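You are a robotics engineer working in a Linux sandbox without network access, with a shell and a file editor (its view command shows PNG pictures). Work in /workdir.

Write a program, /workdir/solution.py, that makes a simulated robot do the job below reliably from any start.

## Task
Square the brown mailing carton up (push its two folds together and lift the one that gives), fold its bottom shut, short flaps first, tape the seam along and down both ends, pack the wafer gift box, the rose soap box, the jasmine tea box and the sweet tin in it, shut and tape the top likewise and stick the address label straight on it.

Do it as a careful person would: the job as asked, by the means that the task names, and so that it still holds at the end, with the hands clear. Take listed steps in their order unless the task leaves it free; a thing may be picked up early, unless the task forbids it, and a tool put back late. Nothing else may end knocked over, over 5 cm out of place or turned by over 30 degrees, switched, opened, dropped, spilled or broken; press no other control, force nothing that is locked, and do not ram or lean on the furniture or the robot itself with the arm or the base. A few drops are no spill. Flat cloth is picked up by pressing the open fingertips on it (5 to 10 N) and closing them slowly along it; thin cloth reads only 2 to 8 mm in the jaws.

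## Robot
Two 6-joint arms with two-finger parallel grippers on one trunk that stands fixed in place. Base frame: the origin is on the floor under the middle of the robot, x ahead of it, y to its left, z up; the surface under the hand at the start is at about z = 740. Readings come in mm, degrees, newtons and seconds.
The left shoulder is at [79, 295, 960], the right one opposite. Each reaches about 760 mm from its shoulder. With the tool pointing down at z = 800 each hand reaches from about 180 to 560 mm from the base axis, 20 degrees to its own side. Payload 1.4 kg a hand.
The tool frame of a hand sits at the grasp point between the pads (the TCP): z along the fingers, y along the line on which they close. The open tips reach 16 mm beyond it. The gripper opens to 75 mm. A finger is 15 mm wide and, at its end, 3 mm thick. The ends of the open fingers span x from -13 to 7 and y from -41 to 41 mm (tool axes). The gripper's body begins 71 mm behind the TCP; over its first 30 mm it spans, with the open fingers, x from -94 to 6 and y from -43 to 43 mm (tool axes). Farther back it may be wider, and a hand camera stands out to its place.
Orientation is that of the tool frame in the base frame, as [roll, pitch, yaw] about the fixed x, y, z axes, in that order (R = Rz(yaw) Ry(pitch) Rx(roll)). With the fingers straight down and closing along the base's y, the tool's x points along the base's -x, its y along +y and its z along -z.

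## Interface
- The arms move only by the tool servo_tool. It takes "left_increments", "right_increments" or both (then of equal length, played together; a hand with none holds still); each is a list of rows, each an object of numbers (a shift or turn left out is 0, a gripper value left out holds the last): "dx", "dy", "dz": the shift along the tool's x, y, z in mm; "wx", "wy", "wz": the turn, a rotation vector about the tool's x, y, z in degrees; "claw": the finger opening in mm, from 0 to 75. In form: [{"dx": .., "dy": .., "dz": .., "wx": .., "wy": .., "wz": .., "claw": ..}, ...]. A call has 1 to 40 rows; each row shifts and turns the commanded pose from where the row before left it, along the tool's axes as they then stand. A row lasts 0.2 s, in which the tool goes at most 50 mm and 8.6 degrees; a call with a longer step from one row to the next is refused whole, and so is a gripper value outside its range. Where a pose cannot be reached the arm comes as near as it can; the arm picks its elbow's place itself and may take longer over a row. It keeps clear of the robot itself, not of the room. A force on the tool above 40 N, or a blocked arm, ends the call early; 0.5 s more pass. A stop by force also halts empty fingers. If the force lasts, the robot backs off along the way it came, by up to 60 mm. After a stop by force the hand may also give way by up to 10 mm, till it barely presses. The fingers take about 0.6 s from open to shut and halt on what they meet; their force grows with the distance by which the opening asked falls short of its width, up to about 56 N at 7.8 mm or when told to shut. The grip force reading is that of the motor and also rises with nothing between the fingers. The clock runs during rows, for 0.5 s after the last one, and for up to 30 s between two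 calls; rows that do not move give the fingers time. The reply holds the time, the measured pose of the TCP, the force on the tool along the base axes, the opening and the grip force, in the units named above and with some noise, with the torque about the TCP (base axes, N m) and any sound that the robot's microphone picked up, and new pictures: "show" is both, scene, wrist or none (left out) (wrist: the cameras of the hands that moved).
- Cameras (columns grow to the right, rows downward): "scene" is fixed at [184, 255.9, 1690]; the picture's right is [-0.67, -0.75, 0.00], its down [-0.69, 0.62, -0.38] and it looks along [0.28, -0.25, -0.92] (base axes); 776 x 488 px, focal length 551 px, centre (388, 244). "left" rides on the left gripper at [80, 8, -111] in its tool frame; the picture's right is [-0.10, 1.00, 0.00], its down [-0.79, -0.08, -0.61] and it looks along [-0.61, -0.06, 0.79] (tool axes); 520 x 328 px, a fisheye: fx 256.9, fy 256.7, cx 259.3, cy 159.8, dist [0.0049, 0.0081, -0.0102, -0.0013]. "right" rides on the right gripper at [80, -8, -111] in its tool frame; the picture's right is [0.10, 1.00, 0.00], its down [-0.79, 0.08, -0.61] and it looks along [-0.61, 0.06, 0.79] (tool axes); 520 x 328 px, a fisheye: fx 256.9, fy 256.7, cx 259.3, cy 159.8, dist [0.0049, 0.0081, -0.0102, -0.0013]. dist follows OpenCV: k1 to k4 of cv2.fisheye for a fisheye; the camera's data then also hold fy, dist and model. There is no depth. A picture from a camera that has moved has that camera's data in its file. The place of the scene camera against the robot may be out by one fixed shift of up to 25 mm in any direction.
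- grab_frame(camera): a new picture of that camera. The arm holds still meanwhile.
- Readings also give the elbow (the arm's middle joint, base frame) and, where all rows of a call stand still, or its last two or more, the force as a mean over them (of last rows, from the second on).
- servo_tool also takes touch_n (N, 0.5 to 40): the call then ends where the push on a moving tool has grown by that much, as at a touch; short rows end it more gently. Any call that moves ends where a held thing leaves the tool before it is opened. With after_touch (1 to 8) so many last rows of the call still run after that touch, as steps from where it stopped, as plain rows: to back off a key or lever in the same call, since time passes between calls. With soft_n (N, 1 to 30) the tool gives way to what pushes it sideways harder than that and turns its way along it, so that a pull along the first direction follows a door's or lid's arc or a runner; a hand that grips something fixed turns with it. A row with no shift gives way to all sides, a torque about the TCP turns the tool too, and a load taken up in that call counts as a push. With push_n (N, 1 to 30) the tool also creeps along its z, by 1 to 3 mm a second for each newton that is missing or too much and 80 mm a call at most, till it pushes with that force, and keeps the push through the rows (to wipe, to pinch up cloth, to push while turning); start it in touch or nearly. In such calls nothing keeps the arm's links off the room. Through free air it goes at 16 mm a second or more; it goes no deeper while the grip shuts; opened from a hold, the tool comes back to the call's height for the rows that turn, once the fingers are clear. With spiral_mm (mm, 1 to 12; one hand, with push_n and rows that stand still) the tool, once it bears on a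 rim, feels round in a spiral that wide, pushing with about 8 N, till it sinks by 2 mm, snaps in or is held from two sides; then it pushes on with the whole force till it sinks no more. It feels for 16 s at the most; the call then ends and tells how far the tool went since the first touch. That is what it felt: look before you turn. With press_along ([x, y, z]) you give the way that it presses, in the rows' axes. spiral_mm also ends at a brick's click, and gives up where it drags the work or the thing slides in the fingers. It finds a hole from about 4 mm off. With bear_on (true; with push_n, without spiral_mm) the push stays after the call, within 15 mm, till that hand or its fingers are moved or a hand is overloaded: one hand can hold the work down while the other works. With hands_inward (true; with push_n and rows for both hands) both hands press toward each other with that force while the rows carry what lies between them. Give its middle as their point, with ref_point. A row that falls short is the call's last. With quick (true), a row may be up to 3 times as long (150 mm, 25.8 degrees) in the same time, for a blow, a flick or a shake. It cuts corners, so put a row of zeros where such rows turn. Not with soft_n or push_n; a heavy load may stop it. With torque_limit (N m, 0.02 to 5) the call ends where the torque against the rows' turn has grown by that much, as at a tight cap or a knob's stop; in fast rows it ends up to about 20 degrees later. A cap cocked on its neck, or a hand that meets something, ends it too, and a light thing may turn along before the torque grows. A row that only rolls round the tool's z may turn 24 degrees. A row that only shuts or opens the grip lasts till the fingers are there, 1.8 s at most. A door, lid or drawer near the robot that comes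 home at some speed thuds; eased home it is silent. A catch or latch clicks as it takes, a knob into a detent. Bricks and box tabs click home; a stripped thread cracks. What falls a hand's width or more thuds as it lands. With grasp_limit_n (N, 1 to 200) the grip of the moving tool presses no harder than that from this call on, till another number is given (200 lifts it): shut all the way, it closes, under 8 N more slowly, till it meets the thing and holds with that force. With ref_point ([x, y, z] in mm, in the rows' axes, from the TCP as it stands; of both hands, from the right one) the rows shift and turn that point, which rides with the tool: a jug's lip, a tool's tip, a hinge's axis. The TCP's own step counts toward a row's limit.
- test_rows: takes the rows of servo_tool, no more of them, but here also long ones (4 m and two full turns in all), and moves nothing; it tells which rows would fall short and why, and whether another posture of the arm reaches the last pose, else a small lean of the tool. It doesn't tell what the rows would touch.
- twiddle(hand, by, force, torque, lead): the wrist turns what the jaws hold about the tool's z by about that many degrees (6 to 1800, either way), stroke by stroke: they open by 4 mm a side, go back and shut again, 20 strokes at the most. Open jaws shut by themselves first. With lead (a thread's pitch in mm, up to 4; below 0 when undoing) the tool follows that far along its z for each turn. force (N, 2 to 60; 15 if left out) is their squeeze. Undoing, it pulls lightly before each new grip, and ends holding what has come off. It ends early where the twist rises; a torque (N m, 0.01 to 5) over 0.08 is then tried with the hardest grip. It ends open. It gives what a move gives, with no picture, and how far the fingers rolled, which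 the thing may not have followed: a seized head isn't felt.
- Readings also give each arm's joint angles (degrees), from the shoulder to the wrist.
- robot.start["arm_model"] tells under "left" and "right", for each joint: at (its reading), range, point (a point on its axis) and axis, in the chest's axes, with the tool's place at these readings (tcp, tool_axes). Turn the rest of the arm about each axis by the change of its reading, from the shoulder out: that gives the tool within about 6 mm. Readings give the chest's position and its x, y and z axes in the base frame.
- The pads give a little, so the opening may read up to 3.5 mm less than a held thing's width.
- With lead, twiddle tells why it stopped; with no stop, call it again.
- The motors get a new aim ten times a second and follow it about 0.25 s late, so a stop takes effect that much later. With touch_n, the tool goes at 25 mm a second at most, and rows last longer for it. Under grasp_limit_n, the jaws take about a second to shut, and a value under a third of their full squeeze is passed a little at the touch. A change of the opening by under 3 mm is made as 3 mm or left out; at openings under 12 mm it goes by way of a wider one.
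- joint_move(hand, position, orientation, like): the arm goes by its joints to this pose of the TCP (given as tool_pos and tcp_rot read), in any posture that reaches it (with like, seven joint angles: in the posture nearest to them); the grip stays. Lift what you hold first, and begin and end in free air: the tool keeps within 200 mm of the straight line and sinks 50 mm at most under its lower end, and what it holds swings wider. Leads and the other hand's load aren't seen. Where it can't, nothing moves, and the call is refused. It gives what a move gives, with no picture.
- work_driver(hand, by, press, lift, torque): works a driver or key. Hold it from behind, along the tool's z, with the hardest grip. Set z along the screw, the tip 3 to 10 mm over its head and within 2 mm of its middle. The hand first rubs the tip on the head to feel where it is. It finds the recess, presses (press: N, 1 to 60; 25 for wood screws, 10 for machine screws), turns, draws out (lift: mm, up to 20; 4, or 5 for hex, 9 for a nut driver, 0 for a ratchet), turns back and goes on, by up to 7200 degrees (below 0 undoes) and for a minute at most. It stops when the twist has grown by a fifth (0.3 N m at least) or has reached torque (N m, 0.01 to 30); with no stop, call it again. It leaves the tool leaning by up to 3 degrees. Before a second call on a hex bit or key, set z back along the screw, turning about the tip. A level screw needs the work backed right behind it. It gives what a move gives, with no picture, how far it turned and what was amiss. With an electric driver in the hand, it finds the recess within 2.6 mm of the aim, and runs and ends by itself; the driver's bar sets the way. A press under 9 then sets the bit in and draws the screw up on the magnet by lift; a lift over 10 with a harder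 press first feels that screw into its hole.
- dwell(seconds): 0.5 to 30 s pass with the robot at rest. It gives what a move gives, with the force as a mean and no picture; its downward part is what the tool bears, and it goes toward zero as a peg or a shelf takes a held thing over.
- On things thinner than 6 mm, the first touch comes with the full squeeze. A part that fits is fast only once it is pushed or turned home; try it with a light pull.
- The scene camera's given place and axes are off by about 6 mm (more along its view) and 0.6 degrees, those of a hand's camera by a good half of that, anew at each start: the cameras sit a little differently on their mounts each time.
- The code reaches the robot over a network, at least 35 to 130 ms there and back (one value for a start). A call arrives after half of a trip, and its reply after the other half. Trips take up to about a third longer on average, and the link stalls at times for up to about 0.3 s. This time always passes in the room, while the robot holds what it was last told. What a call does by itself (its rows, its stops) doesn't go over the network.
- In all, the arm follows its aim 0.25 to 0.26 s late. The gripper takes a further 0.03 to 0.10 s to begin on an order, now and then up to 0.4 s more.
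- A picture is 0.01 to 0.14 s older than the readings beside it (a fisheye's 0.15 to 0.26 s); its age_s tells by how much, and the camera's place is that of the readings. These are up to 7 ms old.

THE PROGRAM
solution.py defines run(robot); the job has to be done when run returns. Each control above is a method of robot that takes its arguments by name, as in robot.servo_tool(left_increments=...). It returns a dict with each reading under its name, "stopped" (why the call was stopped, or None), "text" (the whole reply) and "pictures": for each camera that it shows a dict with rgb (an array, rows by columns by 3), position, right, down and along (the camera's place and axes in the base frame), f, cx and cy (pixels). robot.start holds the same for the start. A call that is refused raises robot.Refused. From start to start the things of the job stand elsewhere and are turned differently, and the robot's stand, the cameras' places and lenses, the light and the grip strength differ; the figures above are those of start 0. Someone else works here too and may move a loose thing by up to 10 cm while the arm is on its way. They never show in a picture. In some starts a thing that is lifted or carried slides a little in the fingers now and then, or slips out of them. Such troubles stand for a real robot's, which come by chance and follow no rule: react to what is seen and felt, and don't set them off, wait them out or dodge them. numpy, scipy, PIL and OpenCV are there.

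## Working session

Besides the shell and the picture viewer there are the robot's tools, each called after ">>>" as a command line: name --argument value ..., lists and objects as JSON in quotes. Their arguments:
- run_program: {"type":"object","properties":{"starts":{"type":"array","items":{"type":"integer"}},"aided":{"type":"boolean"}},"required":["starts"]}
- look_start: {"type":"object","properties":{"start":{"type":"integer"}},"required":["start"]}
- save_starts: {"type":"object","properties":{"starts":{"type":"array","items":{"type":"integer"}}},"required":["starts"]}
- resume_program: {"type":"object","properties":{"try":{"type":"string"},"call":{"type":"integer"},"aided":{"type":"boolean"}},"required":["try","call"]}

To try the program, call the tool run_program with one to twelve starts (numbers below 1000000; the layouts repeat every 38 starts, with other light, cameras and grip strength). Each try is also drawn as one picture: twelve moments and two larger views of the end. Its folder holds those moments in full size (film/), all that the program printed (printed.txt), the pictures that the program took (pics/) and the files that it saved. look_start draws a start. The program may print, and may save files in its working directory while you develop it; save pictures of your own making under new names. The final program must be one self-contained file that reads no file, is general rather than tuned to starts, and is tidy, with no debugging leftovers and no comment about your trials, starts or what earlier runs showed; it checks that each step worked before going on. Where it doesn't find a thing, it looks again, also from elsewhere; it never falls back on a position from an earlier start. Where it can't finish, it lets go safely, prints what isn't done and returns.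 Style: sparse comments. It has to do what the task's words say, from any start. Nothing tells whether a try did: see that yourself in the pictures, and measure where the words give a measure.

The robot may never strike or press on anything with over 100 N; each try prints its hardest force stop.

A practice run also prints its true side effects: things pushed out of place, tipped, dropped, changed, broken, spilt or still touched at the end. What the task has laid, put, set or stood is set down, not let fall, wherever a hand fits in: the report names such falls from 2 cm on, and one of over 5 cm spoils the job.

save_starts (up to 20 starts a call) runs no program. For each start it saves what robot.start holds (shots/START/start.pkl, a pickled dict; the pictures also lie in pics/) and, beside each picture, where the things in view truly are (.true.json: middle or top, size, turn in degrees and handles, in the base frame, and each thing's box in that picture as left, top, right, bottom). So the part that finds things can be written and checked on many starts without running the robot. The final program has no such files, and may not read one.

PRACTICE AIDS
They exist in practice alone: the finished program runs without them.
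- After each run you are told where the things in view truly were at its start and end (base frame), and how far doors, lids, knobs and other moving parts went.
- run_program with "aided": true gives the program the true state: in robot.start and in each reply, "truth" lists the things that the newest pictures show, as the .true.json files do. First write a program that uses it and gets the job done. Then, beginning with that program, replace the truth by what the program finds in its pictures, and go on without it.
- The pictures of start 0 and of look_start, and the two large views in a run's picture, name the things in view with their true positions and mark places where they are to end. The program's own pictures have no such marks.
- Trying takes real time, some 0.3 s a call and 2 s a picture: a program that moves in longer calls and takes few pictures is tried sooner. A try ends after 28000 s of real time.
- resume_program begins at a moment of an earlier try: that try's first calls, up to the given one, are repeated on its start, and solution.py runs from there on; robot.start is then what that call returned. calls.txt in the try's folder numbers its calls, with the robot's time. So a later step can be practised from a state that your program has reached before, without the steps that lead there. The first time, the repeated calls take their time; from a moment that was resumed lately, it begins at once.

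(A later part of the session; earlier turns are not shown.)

```bash
cd /workdir; cat src/shapes.py src/eyes.py src/bench.py
```

```text
# ---------------------------------------------------------------- the things
# A carton's frame lies on the table under its middle: x away from the robot, y to the left along the seam.

HALF_W, HALF_L, WALL, FLAP, BOARD = 75.0, 105.0, 101.0, 76.5, 3.8
OUT_W, OUT_L = HALF_W + BOARD, HALF_L + BOARD
HALF_TUBE = WALL / 2 + FLAP
RIM = {"bottom": FLAP + WALL, "top": BOARD / 2 + WALL}
ROLLER, ROLL, HANDLE = vec(141, -51, 30), vec(36.5, 7.3, 30), vec(-52, -21, 30)
GOODS = {"wafer gift box": (110, 50, 34, "yellow"), "rose soap box": (80, 52, 30, "pink"),
         "jasmine tea box": (75, 50, 38, "teal"), "sweet tin": (52, 52, 35, "red")}
TOP_ONLY = dict(rings=(1,), uprights=False)
SHELF = slab((-55, -395, 872), (180, 395, 897), "grey")


class Shape:
    """A thing's parts, and how its angles arrange them in its frame."""

    def __init__(self, parts, arrange=None, angles=(), leeway=(), yaws=(-90, 90), doubt=400, probes=None):
        self.parts, self.angles, self.leeway, self.yaws, self.doubt = parts, vec(*angles), leeway, yaws, doubt
        self.arrange = arrange or (lambda angles: pose(np.zeros((len(parts), 3))))
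        corners = [apply(T, part.corners) for part, T in zip(parts, self.arrange(self.angles))]
        self.outline = cv2.convexHull(np.float32(np.vstack(corners)[:, :2]))[:, 0]
        rng = np.random.default_rng(0)
        count = 40 // len(parts) + 1
        inner = [(part.colour, 0.9 * rng.dirichlet(np.full(len(c), 1.5 / len(c)), count) @ c + 0.1 * c.mean(0))
                 for part, c in zip(parts, corners)]
        ways = rz(np.arange(0, 360, 22.5))[:, :, 0]
        reach = [next(r for r in range(0, 400, 4) if cv2.pointPolygonTest(
            self.outline, tuple(map(float, self.outline.mean(0) + r * way[:2])), True) < -12) for way in ways]
        self.probes = probes or inner + [("table", vec(*self.outline.mean(0), 0) + ways * np.c_[reach])]

    def blocks(self, T):
        return [block(T @ P, part.corners.min(0), part.corners.max(0))
                for part, P in zip(self.parts, self.arrange(self.angles))]


def carton_panels(shear, upper, lower):
    """Poses of the walls (far, left, near, right) and their flaps, about the middle of the upright tube."""
    poses = []
    for i in range(4):
        middle = vec(0, HALF_L, 0) if i % 2 else HALF_W * vec(cos(shear), sin(shear), 0)
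        wall = pose(middle * (1 if i < 2 else -1), rz(90 * i + shear * (i % 2))) @ pose((BOARD / 2, 0, 0))
        hinge = UP * (WALL / 2 - BOARD * (i % 2))
        poses += [wall, wall @ pose(hinge, ry(-upper[i])), wall @ pose(-hinge, rx(180) @ ry(-lower))]
    return np.array(poses)


def carton_shape(end, flaps=(0, 0, 0, 0), leeway=(0.01,) * 5, shear=0):
    """The carton with its bottom or its top end up, or lying with its open end toward the robot."""
    parts = []
    for half, short in [(HALF_L, 0), (HALF_W, BOARD)] * 2:
        parts += [slab((-BOARD / 2, -half, short - WALL / 2), (BOARD / 2, half, WALL / 2 - short), "card")]
        parts += [slab((-BOARD / 2, 2 - half, 0), (BOARD / 2, half - 2, FLAP - short / 3), "card")] * 2

    def arrange(a):
        if end in RIM:
            return raised(carton_panels(a[0], a[1:], 90 * (end == "top")), RIM[end] - WALL / 2)
        body = pose((0, HALF_W * sin(a[0]), BOARD + HALF_W * cos(a[0])), ry(-90))
        return body @ carton_panels(a[0], a[1:], 90 * (end == "tipped"))

    shape = Shape(parts, arrange, (shear, *flaps), leeway)
    shape.rim = RIM.get(end)
    return shape


def good_shape(x, y, z, colour):
    if x == y:
        return Shape([drum((0, 0), x / 2, 0, z, colour)], yaws=(0, 1))
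    return Shape([slab((-x / 2, -y / 2, 0), (x / 2, y / 2, z), colour)])


def leaflet_shape():
    sheet, across = pose((-96, 0, 2), ry(28)), range(-200, 201, 25)
    margin = [(0, y, 14) for y in across] + list(product([0], (-203, 203), range(40, 290, 40)))
    table = [(-110, y, 0) for y in across] + list(product((-90, -70, -50), (-228, 228), [0]))
    drawings = list(product([0], (-148, -135, -122, -13, 0, 13, 122, 135, 148), (45, 130, 215)))
    return Shape([slab((0, -210, 0), (1, 210, 297), "paper")], lambda a: sheet[None], doubt=20000,
                 probes=[("paper", apply(sheet, margin)), ("table", vec(*table)), ("card", apply(sheet, drawings))])


SHAPES = {
    "flat carton": Shape([slab((-127, -255, 9), (127, -45, 12.9), "card", **TOP_ONLY),
                          slab((-122, -150, 0), (122, 0, BOARD), "card", **TOP_ONLY),
                          slab((-127, -105, 0), (127, 105, 4.5), "card", **TOP_ONLY)],
                         lambda a: np.array([pose(), pose((0, 105, 3.5), rx(-2)), pose()]), yaws=(-75, 75)),
    "gun": Shape([drum(ROLL, 36, 56, 58, "red", **TOP_ONLY), slab((-152, -32, 16), (-23, -10, 44), "red"),
                  drum(ROLL, 54, 6.5, 54.5, "tape"), drum(ROLLER, 11.5, 0, 57, "dark")], yaws=(-180, 180)),
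    "feeder": Shape([slab((-83.5, -38.5, 75), (31.5, 38.5, 76), "white", **TOP_ONLY),
                     slab((-51, -59, 0), (58, 59, 74.3), "grey")], doubt=3000),
    "leaflet": leaflet_shape(),
    **{name: good_shape(*size) for name, size in GOODS.items()}}


def finger_shape():
    """Straight stretches of the open fingers' outline as the hand's own camera sees it."""
    plates = [Prism(outline, -0.1, 0, "black", uprights=False, only=(0,)) for outline in (
        [(-35.5, 0), (-54.6, -30), (0, -30)], [(64.9, -42), (52.3, -12), (38, -42)], [(48.6, -2), (45.8, 14), (38, -2)])]
    poses = np.array([pose((0, 41.5, 0), rx(90))] + [pose((0, 0, 0), rz(90) @ rx(90))] * 2)
    return plates * 2, np.vstack([poses, np.diag([1, -1, 1, 1]) @ poses])


# ---------------------------------------------------------------- seeing

class Eyes:
    """Finds the things in the pictures, and learns from them how the cameras and the arms are truly set."""

    def __init__(self, robot, arms):
        self.robot, self.arms = robot, arms
        self.gain = dict.fromkeys(("scene", *HANDS), np.ones(3))
        self.askew = dict.fromkeys(("scene", *HANDS), pose())
        self.places, self.shapes = {}, dict(SHAPES)

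    def view(self, camera, reading=None):
        reading = reading or self.arms.reading
        if camera not in reading["pictures"]:
            reading["pictures"][camera] = self.robot.grab_frame(camera=camera)["pictures"][camera]
        view = View(reading["pictures"][camera], self.gain[camera])
        view.camera = camera
        if camera in HANDS:
            view.motors = solve(camera, read_pose(reading, camera))[0]
            view.given = inv(read_pose(reading, camera)) @ view.given
        view.T = self.camera_pose(view)
        view.hide_part(SHELF)
        for hand in HANDS:
            T, half = self.arms.at(hand, reading), reading[hand + "_opening"] / 2
            if hand != camera:
                view.hide_balls(*self.arms.balls(hand, solve(hand, T)[0], 2 * half))
                continue
            finger = [*product((-16, 5), (half, half + 8), (17,)), *product((-90, 0), (half, half + 30), (-45, -72))]
            for corners in (finger, finger * vec(1, -1, 1), list(product((-94, 0), (-47, 0, 47), (-63, -150)))):
                view.hide(apply(T, corners))
            if self.arms.load[hand]:
                balls = self.arms.load[hand]["balls"]
                view.hide_balls(apply(T, balls[:, :3]), balls[:, 3])
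        return view

    def camera_pose(self, view):
        holder = self.arms.truly(view.camera, view.motors) if view.camera in HANDS else pose()
        return holder @ view.given @ self.askew[view.camera]

    def others(self, name):
        return [(part, T @ P) for other, T in self.places.items() if other != name for shape in [self.shapes[other]]
                for part, P in zip(shape.parts, shape.arrange(shape.angles))]

    def refine(self, name, views, guess, reaches=(14, 8, 5, 3, 2)):
        shape = self.shapes[name]

        def frame(x):
            return guess @ pose((x[0], x[1], 0), rz(x[2]))

        x, count, share = fit(views, shape.parts, lambda x: frame(x) @ shape.arrange(x[3:]), (0, 0, 0, *shape.angles),
                              (30, 30, np.ptp(shape.yaws) / 8, *shape.leeway), reaches, others=self.others(name))
        colour = self.colour_score(name, views, frame(x)[None])[0]
        return dict(T=frame(x), angles=x[3:], count=count, colour=colour, share=share * np.clip(min(count / 24, colour / 15), 0, 1))

    def colour_score(self, name, views, poses, thinning=1):
        return sum(view.evidence(colour, points[::thinning] @ poses[:, :3, :3].transpose(0, 2, 1) + poses[:, None, :3, 3]).sum(1)
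                   for view in views for colour, points in self.shapes[name].probes)

    def candidates(self, name, views, near, spread):
        """The poses at which the thing's colours fit the pictures best."""
        shape = self.shapes[name]
        step = max(7, np.ptp(shape.outline, axis=0).min() / 12)
        colour, points = shape.probes[0]
        middle = points.mean(0) * (1, 1, 0)
        grid = np.mgrid[-spread:spread:step, -spread:spread:step, 0:1].reshape(3, -1).T + apply(near, middle)
        grid = grid[(grid[:, 0] > 0) & (grid[:, 0] < 1100)]
        ring = rz(vec(0, 90, 180, 270)) @ vec(1.6 * step, 0, points[:, 2].mean())
        score = sum(view.evidence(colour, grid[:, None] + ring).sum(1) for view in views)
        yaws = np.arange(*shape.yaws, min(12, 3000 / np.ptp(shape.outline, axis=0).max())) + heading(near) * (name == "carton")
        poses = (pose(grid[np.argsort(-score)[:shape.doubt], None], rz(yaws)) @ pose(-middle)).reshape(-1, 4, 4)
        for thinning, keep in ((5, 1500), (1, 400)):
            poses = poses[np.argsort(-self.colour_score(name, views, poses, thinning))[:keep]]
        picked = []
        for T in poses:
            if len(picked) < 6 and all(np.any(np.greater(apart(T, P), (3 * step, 30))) for P in picked):
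                picked.append(T)
        return picked

    def locate(self, name, views, guess=None):
        """Tries the guess first, then its surroundings; with no guess, the whole table."""
        def starts():
            if guess is not None:
                yield guess
            yield from self.candidates(name, views, *((placed(550, 0, 0), 720) if guess is None else (guess, 140)))

        tries = []
        for T in starts():
            tries.append(self.refine(name, views, T))
            if tries[-1]["share"] > 0.7:
                break
        found = max(tries, key=lambda t: t["share"] ** 2 * t["count"])
        print('  ',name,[(t['count'],round(float(t['share']),2),int(t['colour'])) for t in tries])
        if found["share"] < 0.42:
            return None
        self.places[name], self.shapes[name].angles = found["T"], found["angles"]
        return found

    def learn_mounts(self, readings):
        parts, poses = finger_shape()
        for hand in HANDS:
            views = [View(r["pictures"][hand]) for r in readings]
            given = inv(read_pose(readings[0], hand)) @ views[0].T
            for view in views:
                view.T = given
            x = fit(views, parts, lambda x: poses, (0, 0, 0), (4, 4, 4), cameras=lambda x: [given @ pose(x)] * len(views))[0]
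            self.askew[hand] = pose(x)

    def learn_colours(self, views):
        """Balances each camera so that the flat carton has the same brown in all of them."""
        points = apply(self.places["flat carton"], list(product(range(-100, 101, 20), range(-230, 81, 20), [10])))
        for camera in self.gain:
            seen = np.vstack([sample(v.rgb, v.project(points))[v.evidence("card", points) > 0.3]
                              for v in views if v.camera == camera])
            if len(seen) > 10:
                gain = self.gain[camera] * vec(0.72, 0.564, 0.396) / np.median(seen, 0)
                self.gain[camera] = np.clip(gain / gain.mean(), 0.85, 1.15) * np.clip(gain.mean(), 0.8, 1.8)

    def learn_flaws(self, views, reaches):
        """Fits the joints' zero errors, the cameras' errors and the things' places to all the views at once.
        The tool is known to be read well where it stood at the start."""
        names, askew, places = list(self.places), dict(self.askew), dict(self.places)
        flaws = self.arms.flaws
        home = {h: solve(h, read_pose(self.robot.start, h))[0] for h in HANDS}

        def cameras(x):
            self.askew["scene"] = pose(x[:3], turned(x[3:6]))
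            for hand, v in zip(HANDS, x[6:36].reshape(2, 15)):
                self.askew[hand] = pose(askew[hand][:3, 3], turned(v[:3]))
                flaws[hand] = pose((0, 0, 0), turned(v[3:6])), v[9:]
                miss = (self.arms.truly(hand, home[hand]) - chain(hand, home[hand])[0])[:3, 3]
                flaws[hand] = shifted(flaws[hand][0], v[6:9] - miss), v[9:]
            return [self.camera_pose(view) for view in views]

        def place(x):
            for name, v in zip(names, x[36:].reshape(-1, 3)):
                self.places[name] = places[name] @ pose((v[0], v[1], 0), rz(v[2]))
            return np.vstack([self.places[n] @ self.shapes[n].arrange(self.shapes[n].angles) for n in names])

        usual = [0, 0, 0, 0, -0.7, 0, 2, 0, 1, 0, 0.5, 0, 0, 0, 0]
        leeway = [0.5, 0.5, 0.5, 0.5, 1, 0.1, 5, 5, 5, 0.5, 1.3, 1.3, 6, 1.3, 7]
        x, _, share = fit(views, [p for n in names for p in self.shapes[n].parts], place,
                          [0] * 6 + usual * 2 + [0, 0, 0] * len(names),
                          [20] * 3 + [1] * 3 + leeway * 2 + [60, 60, 10] * len(names), reaches, cameras)
        cameras(x)
        place(x)
        return share

    def table_outline(self, views):
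        grid = np.moveaxis(np.mgrid[0:1100:5, -800:800:5, TABLE:TABLE + 1][..., 0], 0, -1)
        votes = sum(view.evidence("table", grid) for view in views)
        patches, _ = ndimage.label(ndimage.binary_opening(votes > 0.5, iterations=3))
        sizes = np.bincount(patches.ravel())
        green = grid[(patches > 0) & (sizes[patches] > 0.1 * sizes[1:].max())]
        covered = apply(self.places["flat carton"], list(product((-110, 110), (-240, 90), [0])))
        return cv2.convexHull(np.float32(np.vstack([green, covered])[:, :2]))[:, 0]


# ---------------------------------------------------------------- finding, picking and placing

def stance(hand, x, y, z, yaw, lean, roll):
    return pose((x, y * SIDE[hand], z), down(yaw * SIDE[hand], lean, roll * SIDE[hand]))


AHEAD, INWARD, OUTWARD = (270, 150, 950, -10, 0, 0), (400, 310, 985, -75, 12, 15), (350, 130, 965, 35, 0, -25)
PARKED = (290, 420, 985, 0, 0, -20)
ELSEWHERE = (PARKED, (330, 250, 1040, -25, 0, -15), (240, 560, 960, 20, -25, 0), (480, 330, 1020, 0, 10, -15))


def near(A, B, distance, angle):
    return np.all(np.less(apart(A, B), (distance, angle)))


class Bench:
    """Knows where the things on the table are, and moves them about."""

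    def __init__(self, robot):
        self.robot, self.room = robot, Room()
        self.arms = Arms(robot, self.room)
        self.eyes = Eyes(robot, self.arms)
        self.table = self.spot = None
        self.reserved = []

    def note(self, name, T, shape=None):
        self.eyes.shapes[name] = shape = shape or self.eyes.shapes[name]
        self.eyes.places[name], self.room.solids[name] = T, shape.blocks(T)

    def forget(self, name):
        del self.eyes.places[name], self.room.solids[name]

    def park(self, *hands):
        for h in hands:
            if not near(self.arms.aim[h], stance(h, *PARKED), 5, 5):
                self.arms.travel(h, stance(h, *PARKED), claw=75)

    def survey(self):
        """Looks over the table from several postures, and learns from that where everything is."""
        readings = []
        for left, right in ((AHEAD, AHEAD), (INWARD, OUTWARD), (OUTWARD, INWARD), (PARKED, PARKED)):
            self.arms.move({LEFT: stance(LEFT, *left), RIGHT: stance(RIGHT, *right)}, claw=75, rest=2, show="wrist")
            readings.append(self.arms.reading)
        self.take_stock(readings)
        for name, T in list(self.eyes.places.items()):
            self.note(name, T)
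        for name in SHAPES.keys() - self.eyes.places.keys() - {"leaflet"}:
            self.look(name)

    def take_stock(self, readings):
        arms, eyes = self.arms, self.eyes
        eyes.learn_mounts(readings)

        def views():
            return [eyes.view("scene", readings[-1])] + [eyes.view(h, r) for r in readings for h in HANDS]

        if not any(eyes.locate("flat carton", [view]) for view in views()):
            raise Trouble("the carton is not to be seen")
        eyes.learn_colours(views())
        eyes.learn_flaws(views(), (32, 24, 16, 10, 6))
        for name in SHAPES:
            eyes.locate(name, views(), eyes.places.get(name))
        eyes.learn_flaws(views(), (8, 5, 3, 2, 2))
        arms.aim = {h: arms.at(h) for h in HANDS}
        self.table = eyes.table_outline(views())

    def glance(self, name, cameras=("scene", *HANDS), guess=None):
        views = [self.eyes.view(camera) for camera in cameras]
        found = self.eyes.locate(name, views, self.eyes.places.get(name) if guess is None else guess)
        if found:
            self.note(name, found["T"])
        return found

    def look(self, name, cameras=("scene", *HANDS), guess=None):
        """Where a thing is now. If it does not show from here, the free hands look from elsewhere."""
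        found = self.glance(name, cameras, guess)
        for place in ELSEWHERE:
            if found:
                break
            for h in HANDS:
                if not self.arms.load[h]:
                    self.arms.travel(h, stance(h, *place), claw=75, rest=1)
            found = self.glance(name, guess=guess) or self.eyes.locate(name, [self.eyes.view(c) for c in ("scene", *HANDS)])
        if not found:
            raise Trouble("the %s is not to be seen" % name)
        self.note(name, found["T"])
        return found["T"]

    def on_table(self, points):
        return min(cv2.pointPolygonTest(self.table, (float(x), float(y)), True) for x, y, _ in points)

    def elbow_room(self, points, *skip):
        return self.room.gap(points + 30 * UP, 0, ("table", "robot", *skip))

    def footprint(self, name, T):
        corners = self.eyes.shapes[name].outline
        outline = np.linspace(corners, np.roll(corners, 1, 0), 6, endpoint=False).reshape(-1, 2)
        return apply(T, np.c_[outline, np.zeros(len(outline))])

    def out_of_way(self, name, T):
        """How far a thing here is from the space that the carton needs."""
        points = self.footprint(name, T)
        return min([norm(points - self.spot[:3, 3]).min() - 135] + [block_gap(b, points).min() for b in self.reserved])

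    def room_for(self, name, T):
        points = self.footprint(name, T)
        return min(self.on_table(points), self.elbow_room(points, name), self.out_of_way(name, T))

    def pick(self, name, plan, width, force, load):
        """plan gives the hand and its grip, in the thing's frame, for the thing's place."""
        arms = self.arms
        hand, grip = plan(self.eyes.places[name])
        for _ in range(6):
            self.park(*[h for h in [OTHER[hand]] if name != "gun"])
            arms.travel(hand, raised(self.eyes.places[name] @ grip, 75), claw=75, rest=1)
            seen = self.look(name, ("scene", hand))
            hand, grip = plan(seen)
            if not near(raised(seen @ grip, 75), arms.aim[hand], 25, 15):
                continue
            arms.go(hand, raised(seen @ grip, 42), claw=min(width + 34, 75), speed=100)
            arms.settle(hand, seen @ grip, 2.5)
            if near(arms.at(hand), seen @ grip, 7, 6) and abs(arms.grip(hand, 0, grasp_limit_n=force) - width) < 6:
                arms.load[hand] = dict(load(grip), name=name, grip=grip, width=width, taken=seen)
                self.forget(name)
                arms.go(hand, raised(seen @ grip, 60), speed=100)
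                return hand, grip
            arms.grip(hand, 75)
            arms.go(hand, raised(seen @ grip, 75), speed=100)
        raise Trouble("the %s cannot be gripped" % name)

    def put(self, hand, T):
        arms = self.arms
        load = arms.load[hand]
        goal = T @ load["grip"]
        arms.travel(hand, raised(goal, 60))
        arms.settle(hand, raised(goal, 8), 4)
        arms.load[hand] = None
        arms.go(hand, raised(arms.aim[hand], -9), speed=50, rest=1)
        arms.grip(hand, min(load["width"] + 34, 75))
        self.note(load["name"], T)
        arms.go(hand, raised(goal, 75), speed=150)
```

```bash
cd /workdir; cat src/carton.py
```

```text
# ---------------------------------------------------------------- making up the carton

WORK_YAW = 20
LOOSE = (8, 10, 10, 10, 10)
FLAT_MIDDLE = vec(0, -HALF_W, 0)


class Folder(Bench):
    """Erects the carton, folds its flaps and turns it."""

    flat_spot = None

    def find_spot(self):
        """A place within good reach of both hands where the carton can be turned round."""
        circle = rz(np.arange(0, 360, 15))[:, :, 0]

        def rate(p):
            room = min(self.elbow_room(p + 135 * circle, "flat carton", "gun", *GOODS), self.on_table(p + 90 * circle))
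            crowd = sum(self.room.gap(p[None], 135, self.room.solids.keys() - {name}) < 0 for name in GOODS)
            return min(room, 20) + 3 * min(room, 0) - 3 * crowd - 0.12 * norm((p - (410, -50, TABLE)) * (1, 0.6, 1))

        self.spot = placed(*max(vec(*product(range(330, 500, 10), range(-260, 80, 10), [TABLE])), key=rate)[:2], WORK_YAW)

    def find_flat_spot(self):
        """A place for the flat carton where both hands get at its folds. The way there is kept free."""
        F = self.eyes.places["flat carton"]
        things = {name: self.footprint(name, T) for name, T in self.eyes.places.items() if name != "flat carton"}

        def needed(G):
            return [block(G, (-30, -325, -50), (95, 185, 50))] + [
                block(blend(F, G, s), (-127, -255, -50), (127, 105, 50)) for s in (0.5, 1)]

        def cost(G):
            blocks = needed(G)
            gaps = {name: min(block_gap(b, points).min() for b in blocks) for name, points in things.items()}
            overhang = -self.on_table(apply(G, [(-75, 125, 0), (-75, -275, 0)]))
            overlap = max(0, overhang, 5 - gaps["feeder"], 5 - gaps.get("leaflet", 5))
            return (norm((apply(G, FLAT_MIDDLE) - (405, -70, TABLE)) * (1, 0.6, 1)) + 3 * abs(heading(G))
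                    + 30 * sum(gaps[name] < 0 for name in GOODS) + 20 * overlap)

        grid = product(range(315, 481, 15), range(-310, 31, 20), (0, -8, 8, -16))
        self.flat_spot = min((placed(*p) @ pose(-FLAT_MIDDLE) for p in grid), key=cost)
        if cost(F) < cost(self.flat_spot) + 45:
            self.flat_spot = F
        self.reserved = needed(self.flat_spot)

    def slide_flat(self):
        """Drags the flat carton to its place under the fingertips."""
        arms = self.arms

        def paths(option):
            x, y, lean = option
            ways = {}
            for h in HANDS:
                T = blend(F, self.flat_spot, np.linspace(0, 1, 6)) @ tips(FLAT_MIDDLE + (x, y + 95 * SIDE[h], 10), down(0, lean, -20 * SIDE[h]))
                way = (T[-1] - T[0])[:3, 3]
                way /= max(norm(way), 10)
                ways[h] = np.array([raised(T[0], 45), raised(T[0], 6), pressing(h, T[0], -5 * UP),
                                    *(pressing(h, shifted(P, 7 * way), 2.5 * way - 5 * UP) for P in T),
                                    pressing(h, T[-1], -4 * UP), raised(T[-1], 45)])
            return ways

        for _ in range(4):
            self.park(*HANDS)
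            F = self.look("flat carton")
            if near(F @ pose(FLAT_MIDDLE), self.flat_spot @ pose(FLAT_MIDDLE), 12, 4):
                return
            ways = paths(choose(product((0, 40, 80, -40), (0, 60, -60), (8, 25)),
                                lambda o: arms.ease_both(paths(o), ("table", "flat carton"), 0), "slide the carton"))
            for h in HANDS:
                arms.travel(h, ways[h][0], claw=0)
            for part in (np.s_[1:3], np.s_[3:-2], np.s_[-2:]):
                arms.move({h: ways[h][part] for h in HANDS}, speed=60, rest=1)
            self.note("flat carton", self.flat_spot)
        self.park(*HANDS)
        self.look("flat carton")

    def packing_spot(self):
        """The work spot, with the carton's long side facing the right shoulder."""
        x, y = self.spot[:2, 3]
        return placed(x, y, atan(y + 300, x - 60) - 3)

    def carton(self, shape=None, guess=None):
        """Looks at the carton with the hands out of the way."""
        if shape:
            self.note("carton", self.eyes.places["carton"] if guess is None else guess, shape)
        self.park(*HANDS)
        return self.look("carton")

    def square_up(self):
        """The carton only gives if the fingertips push level with its creases, so the jaws are opened to suit."""
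        arms = self.arms
        fold = {LEFT: HALF_L, RIGHT: -HALF_L - 2 * HALF_W}
        crease = {LEFT: 3.5, RIGHT: 8.0}
        level = dict.fromkeys(HANDS, 0.0)
        slide = 70

        def opening(h, style):
            return max(crease[h] / sin(style[1]) - 6, 0)

        def finger(h, style, inward, z=0, angle=0):
            (x, roll, lean), r, late = style, opening(h, style) / 2 + 3, max(angle - 30, 0) / 60
            inward, roll = inward + SIDE[h] * slide * late, roll + (38 - roll) * late
            if h == RIGHT:
                inward, z = inward + 2 * HALF_W * (1 - cos(angle)), z + 2 * HALF_W * sin(angle) - angle / 6
            elif late:
                z += 4
            at = (x, fold[h] - SIDE[h] * (inward - r * cos(roll)), level[h] + z + r * sin(roll))
            return F @ tips(at, down(0, lean * late, -SIDE[h] * roll))

        def pushing(h, inward, angle, force):
            T = finger(h, style[h], inward, 0, angle)
            return pressing(h, T, -SIDE[h] * force * F[:3, 1] - 2 * UP * (angle <= 30 * (h == LEFT)))

        def rate(h, style):
            poses = [finger(h, style, -14), finger(h, style, 5), finger(h, style, 0, 0, 90)]
            room = arms.ease(h, poses, ("table", "flat carton"), opening(h, style), other=False)
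            return min(room, 8) - 0.1 * abs(style[1] - 22) - 0.05 * abs(style[2])

        def styles(x):
            return {h: max(product([x], (16, 22, 30), (0, 15, -15)), key=lambda s: rate(h, s)) for h in HANDS}

        def span():
            return (arms.at(LEFT) - arms.at(RIGHT))[:3, 3] @ F[:3, 1]

        for _ in range(4):
            F = planned = self.eyes.places["flat carton"]
            style = choose(map(styles, (0, 15, -15, 30, -30)), lambda s: min(rate(h, s[h]) for h in HANDS), "get at the folds", 4)
            for h in HANDS:
                arms.travel(h, finger(h, style[h], -14, 60), claw=opening(h, style[h]), rest=1)
            F = self.look("flat carton")
            if near(F, planned, 15, 5) and all(near(arms.aim[h], finger(h, style[h], -14, 60), 40, 10) for h in HANDS):
                break
        arms.move({h: [finger(h, style[h], -14, z) for z in (50, 12)] for h in HANDS})
        arms.move({h: pressing(h, finger(h, style[h], -14, -2), -3 * UP) for h in HANDS}, speed=40, rest=1)
        level = {h: (arms.at(h) - finger(h, style[h], 0))[2, 3] for h in HANDS}
        arms.move({h: [pushing(h, 0, 0, 0), pushing(h, 10, 0, 2)] for h in HANDS}, speed=40, rest=1)
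        flat = span()
        arms.move({h: [pushing(h, 5, a, n) for a, n in ((10, 5), (22, 9), (30, 13))] for h in HANDS}, speed=70, rest=1)
        print('level', level, 'gave', flat - span())
        if flat - span() < 21:
            arms.move({h: [pushing(h, 0, 0, 0), finger(h, style[h], -14, 60)] for h in HANDS}, speed=70)
            raise Trouble("the carton did not give")
        arms.move({h: [pushing(h, 3, a, n) for a, n in ((45, 8), (60, 5), (75, 4), (90, 3))] for h in HANDS}, speed=70)
        self.forget("flat carton")
        self.reserved = []
        self.note("carton", F @ pose((0, -slide, 0)), carton_shape("lying"))
        self.break_creases(style[RIGHT][0], style[RIGHT][2], level[RIGHT])

    def break_creases(self, x, lean, level):
        """Presses the opened carton over the other way, so that it springs back to square."""
        arms, F = self.arms, self.eyes.places["carton"]

        def corner(angle, force, above=0):
            roll = np.interp(angle, (90, 135), (35, 14))
            y = -HALF_L - 2 * HALF_W * cos(angle) + 38 - 24 * cos(roll)
            z = level + 2 * BOARD + 2 * HALF_W * sin(angle) - 22 * sin(roll) + above
            return pressing(RIGHT, F @ tips((x, y, z), down(0, lean, roll)), force * (0.25 * sin(angle) ** 4 * F[:3, 1] - UP))

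        arms.go(RIGHT, corner(88, 0, 8), claw=44, speed=60, rest=1)
        arms.go(RIGHT, [corner(90, 5), corner(94, 11)], speed=60)
        arms.go(LEFT, shifted(arms.at(LEFT), F[:3, :3] @ vec(0, 45, 50)), speed=80)
        self.note("carton", F, carton_shape("lying", shear=10))
        self.park(LEFT)
        arms.go(RIGHT, [corner(a, n) for a, n in ((108, 11), (122, 10), (135, 9))], speed=70, rest=20)
        arms.go(RIGHT, [corner(a, n) for a, n in ((128, 5), (115, 4), (100, 2), (90, 0))] + [corner(85, 0, 45)], speed=90)
        self.note("carton", F, carton_shape("lying", leeway=(15, 1, 1, 1, 1)))

    def stand_up(self, end):
        """Takes the lying carton by its upper near flap, and stands it on its far end at the work spot."""
        arms, F = self.arms, self.carton()
        heel = vec(RIM[end] - WALL / 2, 0, 0)
        spot = self.spot if end == "bottom" else self.packing_spot()
        upright = spot @ pose((-OUT_W, 0, 0), ry(90)) @ pose(-heel)
        shear = self.eyes.shapes["carton"].angles[0]

        def pinch(body, bend, slant, y, out=0):
            z = vec(cos(slant), sin(slant), 0)
            hinge = body @ pose((-WALL / 2, y + 2 * HALF_W * sin(shear), 2 * HALF_W * cos(shear) + 1.5 * BOARD), ry(bend))
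            return hinge @ pose((-58 - out, 0, 0), axes(z, np.sign(slant) * np.cross(z, UP)))

        def path(steep, slant, y):
            first, last = pinch(F, steep, slant, y), pinch(upright, 0, slant, y)
            poses = []
            for s, lift in zip((0, 0.15, 0.3, 0.5, 0.7, 0.85, 1), (15, 15, 20, 30, 35, 35, 35)):
                bend = max(steep - 90 * s, 3)
                yaw = s * wrap(heading(spot) - heading(F))
                T = pinch(F @ pose(UP * lift, rz(yaw)) @ about(heel, ry(90 * s)), bend, slant, y)
                T[:2, 3] = blend(first, last, s)[:2, 3]
                poses.append(T)
            return poses + [last]

        def entry(steep, slant, y):
            T = pose(pinch(F, 0, slant, y)[:3, 3], pinch(F, steep, slant, y)[:3, :3])
            return [shifted(T, F[:3, :3] @ vec(x, 0, z)) for x, z in ((-40, 70), (-40, 16), (-3, 12))]

        def leave(steep, slant, y):
            return pose(pinch(upright, -2, slant, y, 42)[:3, 3], pinch(upright, -30, slant, y)[:3, :3])

        def rate(option):
            y, steep, slant, hand = option
            way = steep, -SIDE[hand] * slant, y
            return arms.ease(hand, entry(*way) + path(*way) + [leave(*way)], ("carton",), 60, other=False)

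        y, steep, slant, hand = choose(product((0, -20, 20), (25, 35, 45), (45, 32, 58), (RIGHT, LEFT)), rate, "stand the carton up", 4)
        way = steep, -SIDE[hand] * slant, y
        arms.travel(hand, entry(*way)[0], claw=60)
        arms.go(hand, entry(*way)[1:], speed=70)
        if not 0.8 < arms.grip(hand, 0, grasp_limit_n=200) < 9:
            arms.go(hand, entry(*way)[::-1], claw=60, speed=70)
            raise Trouble("the flap is not in the fingers")
        arms.go(hand, path(*way)[:-1], speed=120, turn=25)
        arms.go(hand, path(*way)[-1], speed=40, rest=1)
        arms.grip(hand, 55)
        arms.go(hand, leave(*way), speed=120)
        self.note("carton", spot, carton_shape(end, leeway=(15, 3, 3, 3, 3)))

    def fold_short(self, end):
        """Both hands pinch the short flaps to square the carton, then push them far enough in that they stay level."""
        arms, S = self.arms, self.carton()
        hinge, deepest = RIM[end] - BOARD, 148 if end == "bottom" else 140
        shear = self.eyes.shapes["carton"].angles[0]

        def finger(h, lean, angle, opening, frame=self.spot, shear=0):
            roll, r = np.interp(angle, (0, 45), (0, 20)), 50
            out = BOARD / 2 + np.interp(opening, (0, 8), (0, BOARD / 2))
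            at = (-28, SIDE[h] * (HALF_L - r * sin(angle) + out * cos(angle)) - 28 * sin(shear), hinge + r * cos(angle) + out * sin(angle))
            return frame @ tips(at, down(shear, lean, -SIDE[h] * roll)) @ pose((0, -SIDE[h] * opening / 2, 0))

        def folding(h, angle, force):
            return pressing(h, finger(h, lean, angle, 30), force * (self.spot[:3, :3] @ vec(0, -SIDE[h] * cos(angle), -sin(angle))))

        def above(h, lean):
            return raised(finger(h, lean + 20 * (end == "bottom"), 0, 0, S, shear), 44)

        def rate(lean):
            return arms.ease_both({h: np.array([above(h, lean)] + [finger(h, lean, a, 30) for a in (0, 30, 60, 90, deepest)])
                                   for h in HANDS}, ("carton",), 30)

        lean = choose((10, 15, 20, 25, 30, 0), rate, "fold the short flaps")
        for h in (RIGHT, LEFT):
            arms.travel(h, above(h, lean), claw=70)
        arms.move({h: finger(h, lean, 0, 0, S, shear) for h in HANDS}, speed=100)
        arms.move(dict(arms.aim), claw=0, grasp_limit_n=200)
        arms.move({h: finger(h, lean, 0, 0) for h in HANDS}, speed=70, rest=1)
        self.note("carton", self.spot, carton_shape(end, (0, 85, 0, 85), LOOSE))
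        arms.move({h: finger(h, lean, 0, 20) for h in HANDS}, claw=30, rest=2)
        stages = (8, 4), (18, 8), (35, 9), (60, 8), (90, 7), (115, 7), (135, 7), (deepest, 7)
        arms.move({h: [folding(h, *stage) for stage in stages] for h in HANDS}, speed=50, rest=40)
        arms.move({h: [finger(h, lean, 100, 30), raised(finger(h, lean + 20, 60, 30), 80)] for h in HANDS}, speed=120)

    def fold_long(self, end):
        """The right hand keeps the short flaps down till the left one has turned the far flap over them.
        Then it folds the near flap, while the left one steadies the carton and ends holding both flaps down."""
        arms, S = self.arms, self.carton()

        def finger(h, angle, roll, opening, r=54, inward=0, downward=0):
            x, z = HALF_W - r * sin(angle) + BOARD * cos(angle), RIM[end] + r * cos(angle) + BOARD * sin(angle)
            y, lean = style[h]
            T = S @ pose((SIDE[h] * x, y, z), ry(-roll)) @ tips((-SIDE[h] * opening / 2, 0, 6), down(-90 * SIDE[h], lean))
            return pressing(h, T, S[:3, :3] @ vec(-SIDE[h] * inward, -SIDE[h] * 0.3 * inward, -downward))

        def folding(h, angle, roll, opening, r, force=8.5):
            return finger(h, angle, roll, opening, r, force * cos(angle), force * sin(angle))

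        def twisting(angle, inward, downward):
            T = finger(LEFT, angle, angle, BOARD, 54, inward)
            return pressing(LEFT, T, -downward * UP, apply(inv(T) @ S, (0, style[LEFT][0], RIM[end])))

        def plan(option):
            y, lean, roll = option
            style.update({LEFT: (y, lean), RIGHT: (y - 48, 50)})
            stages = (12, 36, 54), (30, 38, 54), (50, 42, 50), (70, 46, 45), (90, 52, 42), (90, 62, 42)
            return (S @ tips([(-30, 0, RIM[end] + 100), (-40, 0, RIM[end] - 14)], down(0, vec(25, 12), roll)),
                    {LEFT: finger(LEFT, 0, 0, BOARD), RIGHT: finger(RIGHT, 0, 15, BOARD)},
                    {LEFT: np.array([twisting(b, 8.5 * cos(a), 1.5) for a, b, r in stages]),
                     RIGHT: np.array([folding(RIGHT, a, 15, 30, r) for a, b, r in stages])})

        def rate(option):
            hold, start, paths = plan(option)
            first = {LEFT: np.array([start[LEFT], twisting(36, 0, 0)]), RIGHT: hold}
            return min(arms.ease_both(first, ("carton",), 50), arms.ease_both(paths, ("carton",), 30),
                       arms.ease(RIGHT, raised(start[RIGHT], 45), ("carton",), other=False))

        style = {}
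        hold, start, paths = plan(choose(product((60, 70, 80), (50, 60, 70), (0, 5)), rate, "fold the long flaps"))
        arms.travel(LEFT, raised(start[LEFT], 45), claw=50)
        arms.go(LEFT, start[LEFT], speed=100)
        arms.grip(LEFT, 0, grasp_limit_n=200)
        arms.travel(RIGHT, hold[0], claw=75)
        arms.go(RIGHT, hold[1], speed=120)
        pic('scene')
        arms.go(LEFT, [twisting(a, 0, 4.5) for a in (5, 20, 36)], speed=60, turn=25)
        pic('scene')
        arms.go(RIGHT, hold[0], speed=150)
        arms.travel(RIGHT, raised(start[RIGHT], 45), claw=50)
        arms.go(RIGHT, start[RIGHT], speed=100)
        pic('scene')
        arms.go(RIGHT, finger(RIGHT, 0, 15, 30), claw=30, speed=30)
        arms.move(paths, speed=60, turn=25)
        pic('scene')
        arms.go(LEFT, [folding(LEFT, 62, 50, 32, 58, 6), folding(LEFT, 65, 20, 32, 58, 9)], claw=32, speed=80)
        arms.go(LEFT, [folding(LEFT, 75, 0, 32, 58, 11), folding(LEFT, 90, 0, 32, 58, 13)], speed=60, rest=20)
        away = finger(RIGHT, 90, 15, 30, 42)
        arms.go(RIGHT, [away, shifted(away, S[:3, :3] @ vec(0, -80, 60))], speed=100)
        pic('scene')
        self.note("carton", S, carton_shape(end, (90,) * 4, (2, 6, 1, 6, 1)))

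    def squeeze(self, middles, leans, half, force, roll, wide=0):
        """Both hands' paths for pressing on opposite walls while the middle between them moves."""
        paths = {}
        for h in HANDS:
            def finger(k, out=0):
                return middles[k] @ tips((0, SIDE[h] * (half + 3 + out), 0), down(0, leans[h][k], -SIDE[h] * roll))

            pressed = [pressing(h, finger(k), -SIDE[h] * force * T[:3, 1]) for k, T in enumerate(middles)]
            paths[h] = np.array([raised(finger(0, 20 + wide), 70), finger(0, 20 + wide), finger(0, 3), *pressed,
                                 finger(-1, 20), raised(finger(-1, 30), 25)])
        return paths

    def carry(self, paths):
        for h in HANDS:
            self.arms.travel(h, paths[h][0], claw=0)
        self.arms.move({h: p[1] for h, p in paths.items()}, speed=120)
        self.arms.move({h: p[2:-2] for h, p in paths.items()}, speed=70, turn=30, rest=1)
        pic('scene')
        self.arms.move({h: p[-2:] for h, p in paths.items()}, speed=120)

    def turn(self, yaw):
        """Turns the carton at the work spot till it heads that way. A squeeze sets it square to the fingers."""
        for _ in range(8):
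            S = self.carton()
            height = min(self.eyes.shapes["carton"].rim - 30, 135)
            roll = 22 if self.eyes.shapes["carton"].angles[1] > 45 else 35
            wanted = wrap(yaw - heading(S) - 30) + 30
            if abs(wanted) < 12 and near(S, self.spot, 35, 360):
                return self.note("carton", S @ pose(R=rz(180 * (cos(yaw) < 0))))

            def stroke(option):
                _, line, first, last, half = option
                lines = np.linspace(first, last, 8)
                middles = pose(np.linspace(S[:3, 3], self.spot[:3, 3], 8) + height * UP, rz(lines))
                leans = {h: 8 - 0.45 * SIDE[h] * lines for h in HANDS}
                return self.squeeze(middles, leans, half, 7, roll, (half + 25) / cos(first - line) - half - 25)

            options = []
            for quarter, limit in product(range(4), (46, 40, 34, 28)):
                line = wrap(heading(S) + 90 * quarter)
                first, last = np.clip((line, line + wanted), -limit, limit)
                if abs(first - line) < (36 if quarter % 2 else 24):
                    options.append((abs(line + wanted - last), line, first, last, OUT_W if quarter % 2 else OUT_L))
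            option = choose(sorted(options, key=lambda o: o[0] + 0.1 * abs(o[1])),
                            lambda o: self.arms.ease_both(stroke(o), ("carton",), 0), "turn the carton", 3)
            self.carry(stroke(option))
            self.note("carton", pose(self.spot[:3, 3], rz(option[3] - option[1]) @ S[:3, :3]))
        raise Trouble("the carton will not turn")

    def tip_over(self):
        """Lifts the carton by the near top corners of its ends, so that it swings, and lays it on its far side."""
        S = self.carton()
        pivot, edge = vec(-56, 0, 146), vec(OUT_W, 0, 0)
        tilts, lifts = vec(0, 8, 20, 35, 50, 62, 75, 90), (0, 3, 6, 10, 10, 2, 0, 0)

        def swing(option):
            leans, yaw, back = option
            goal = pose(self.spot[:3, 3], rz(yaw)) @ pose((-back, 0, 0))
            middles = [blend(S, goal, min(tilt / 50, 1)) @ pose(apply(about(edge, ry(tilt)), pivot) + lift * UP)
                       for tilt, lift in zip(tilts, lifts)]
            leans = dict.fromkeys(HANDS, np.interp(tilts, (0, 50, 90), leans))
            return self.squeeze(middles, leans, OUT_L, 9, 28), goal @ pose((OUT_W + HALF_TUBE, 0, 0))

        paths, lying = swing(choose(product(((30, -10, 0), (25, 0, 10), (20, 10, 20)), (15, 0, -15, -30), (170,)),
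                                    lambda o: self.arms.ease_both(swing(o)[0], ("carton",), 0), "turn the carton over"))
        self.carry(paths)
        self.note("carton", lying, carton_shape("tipped"))
```

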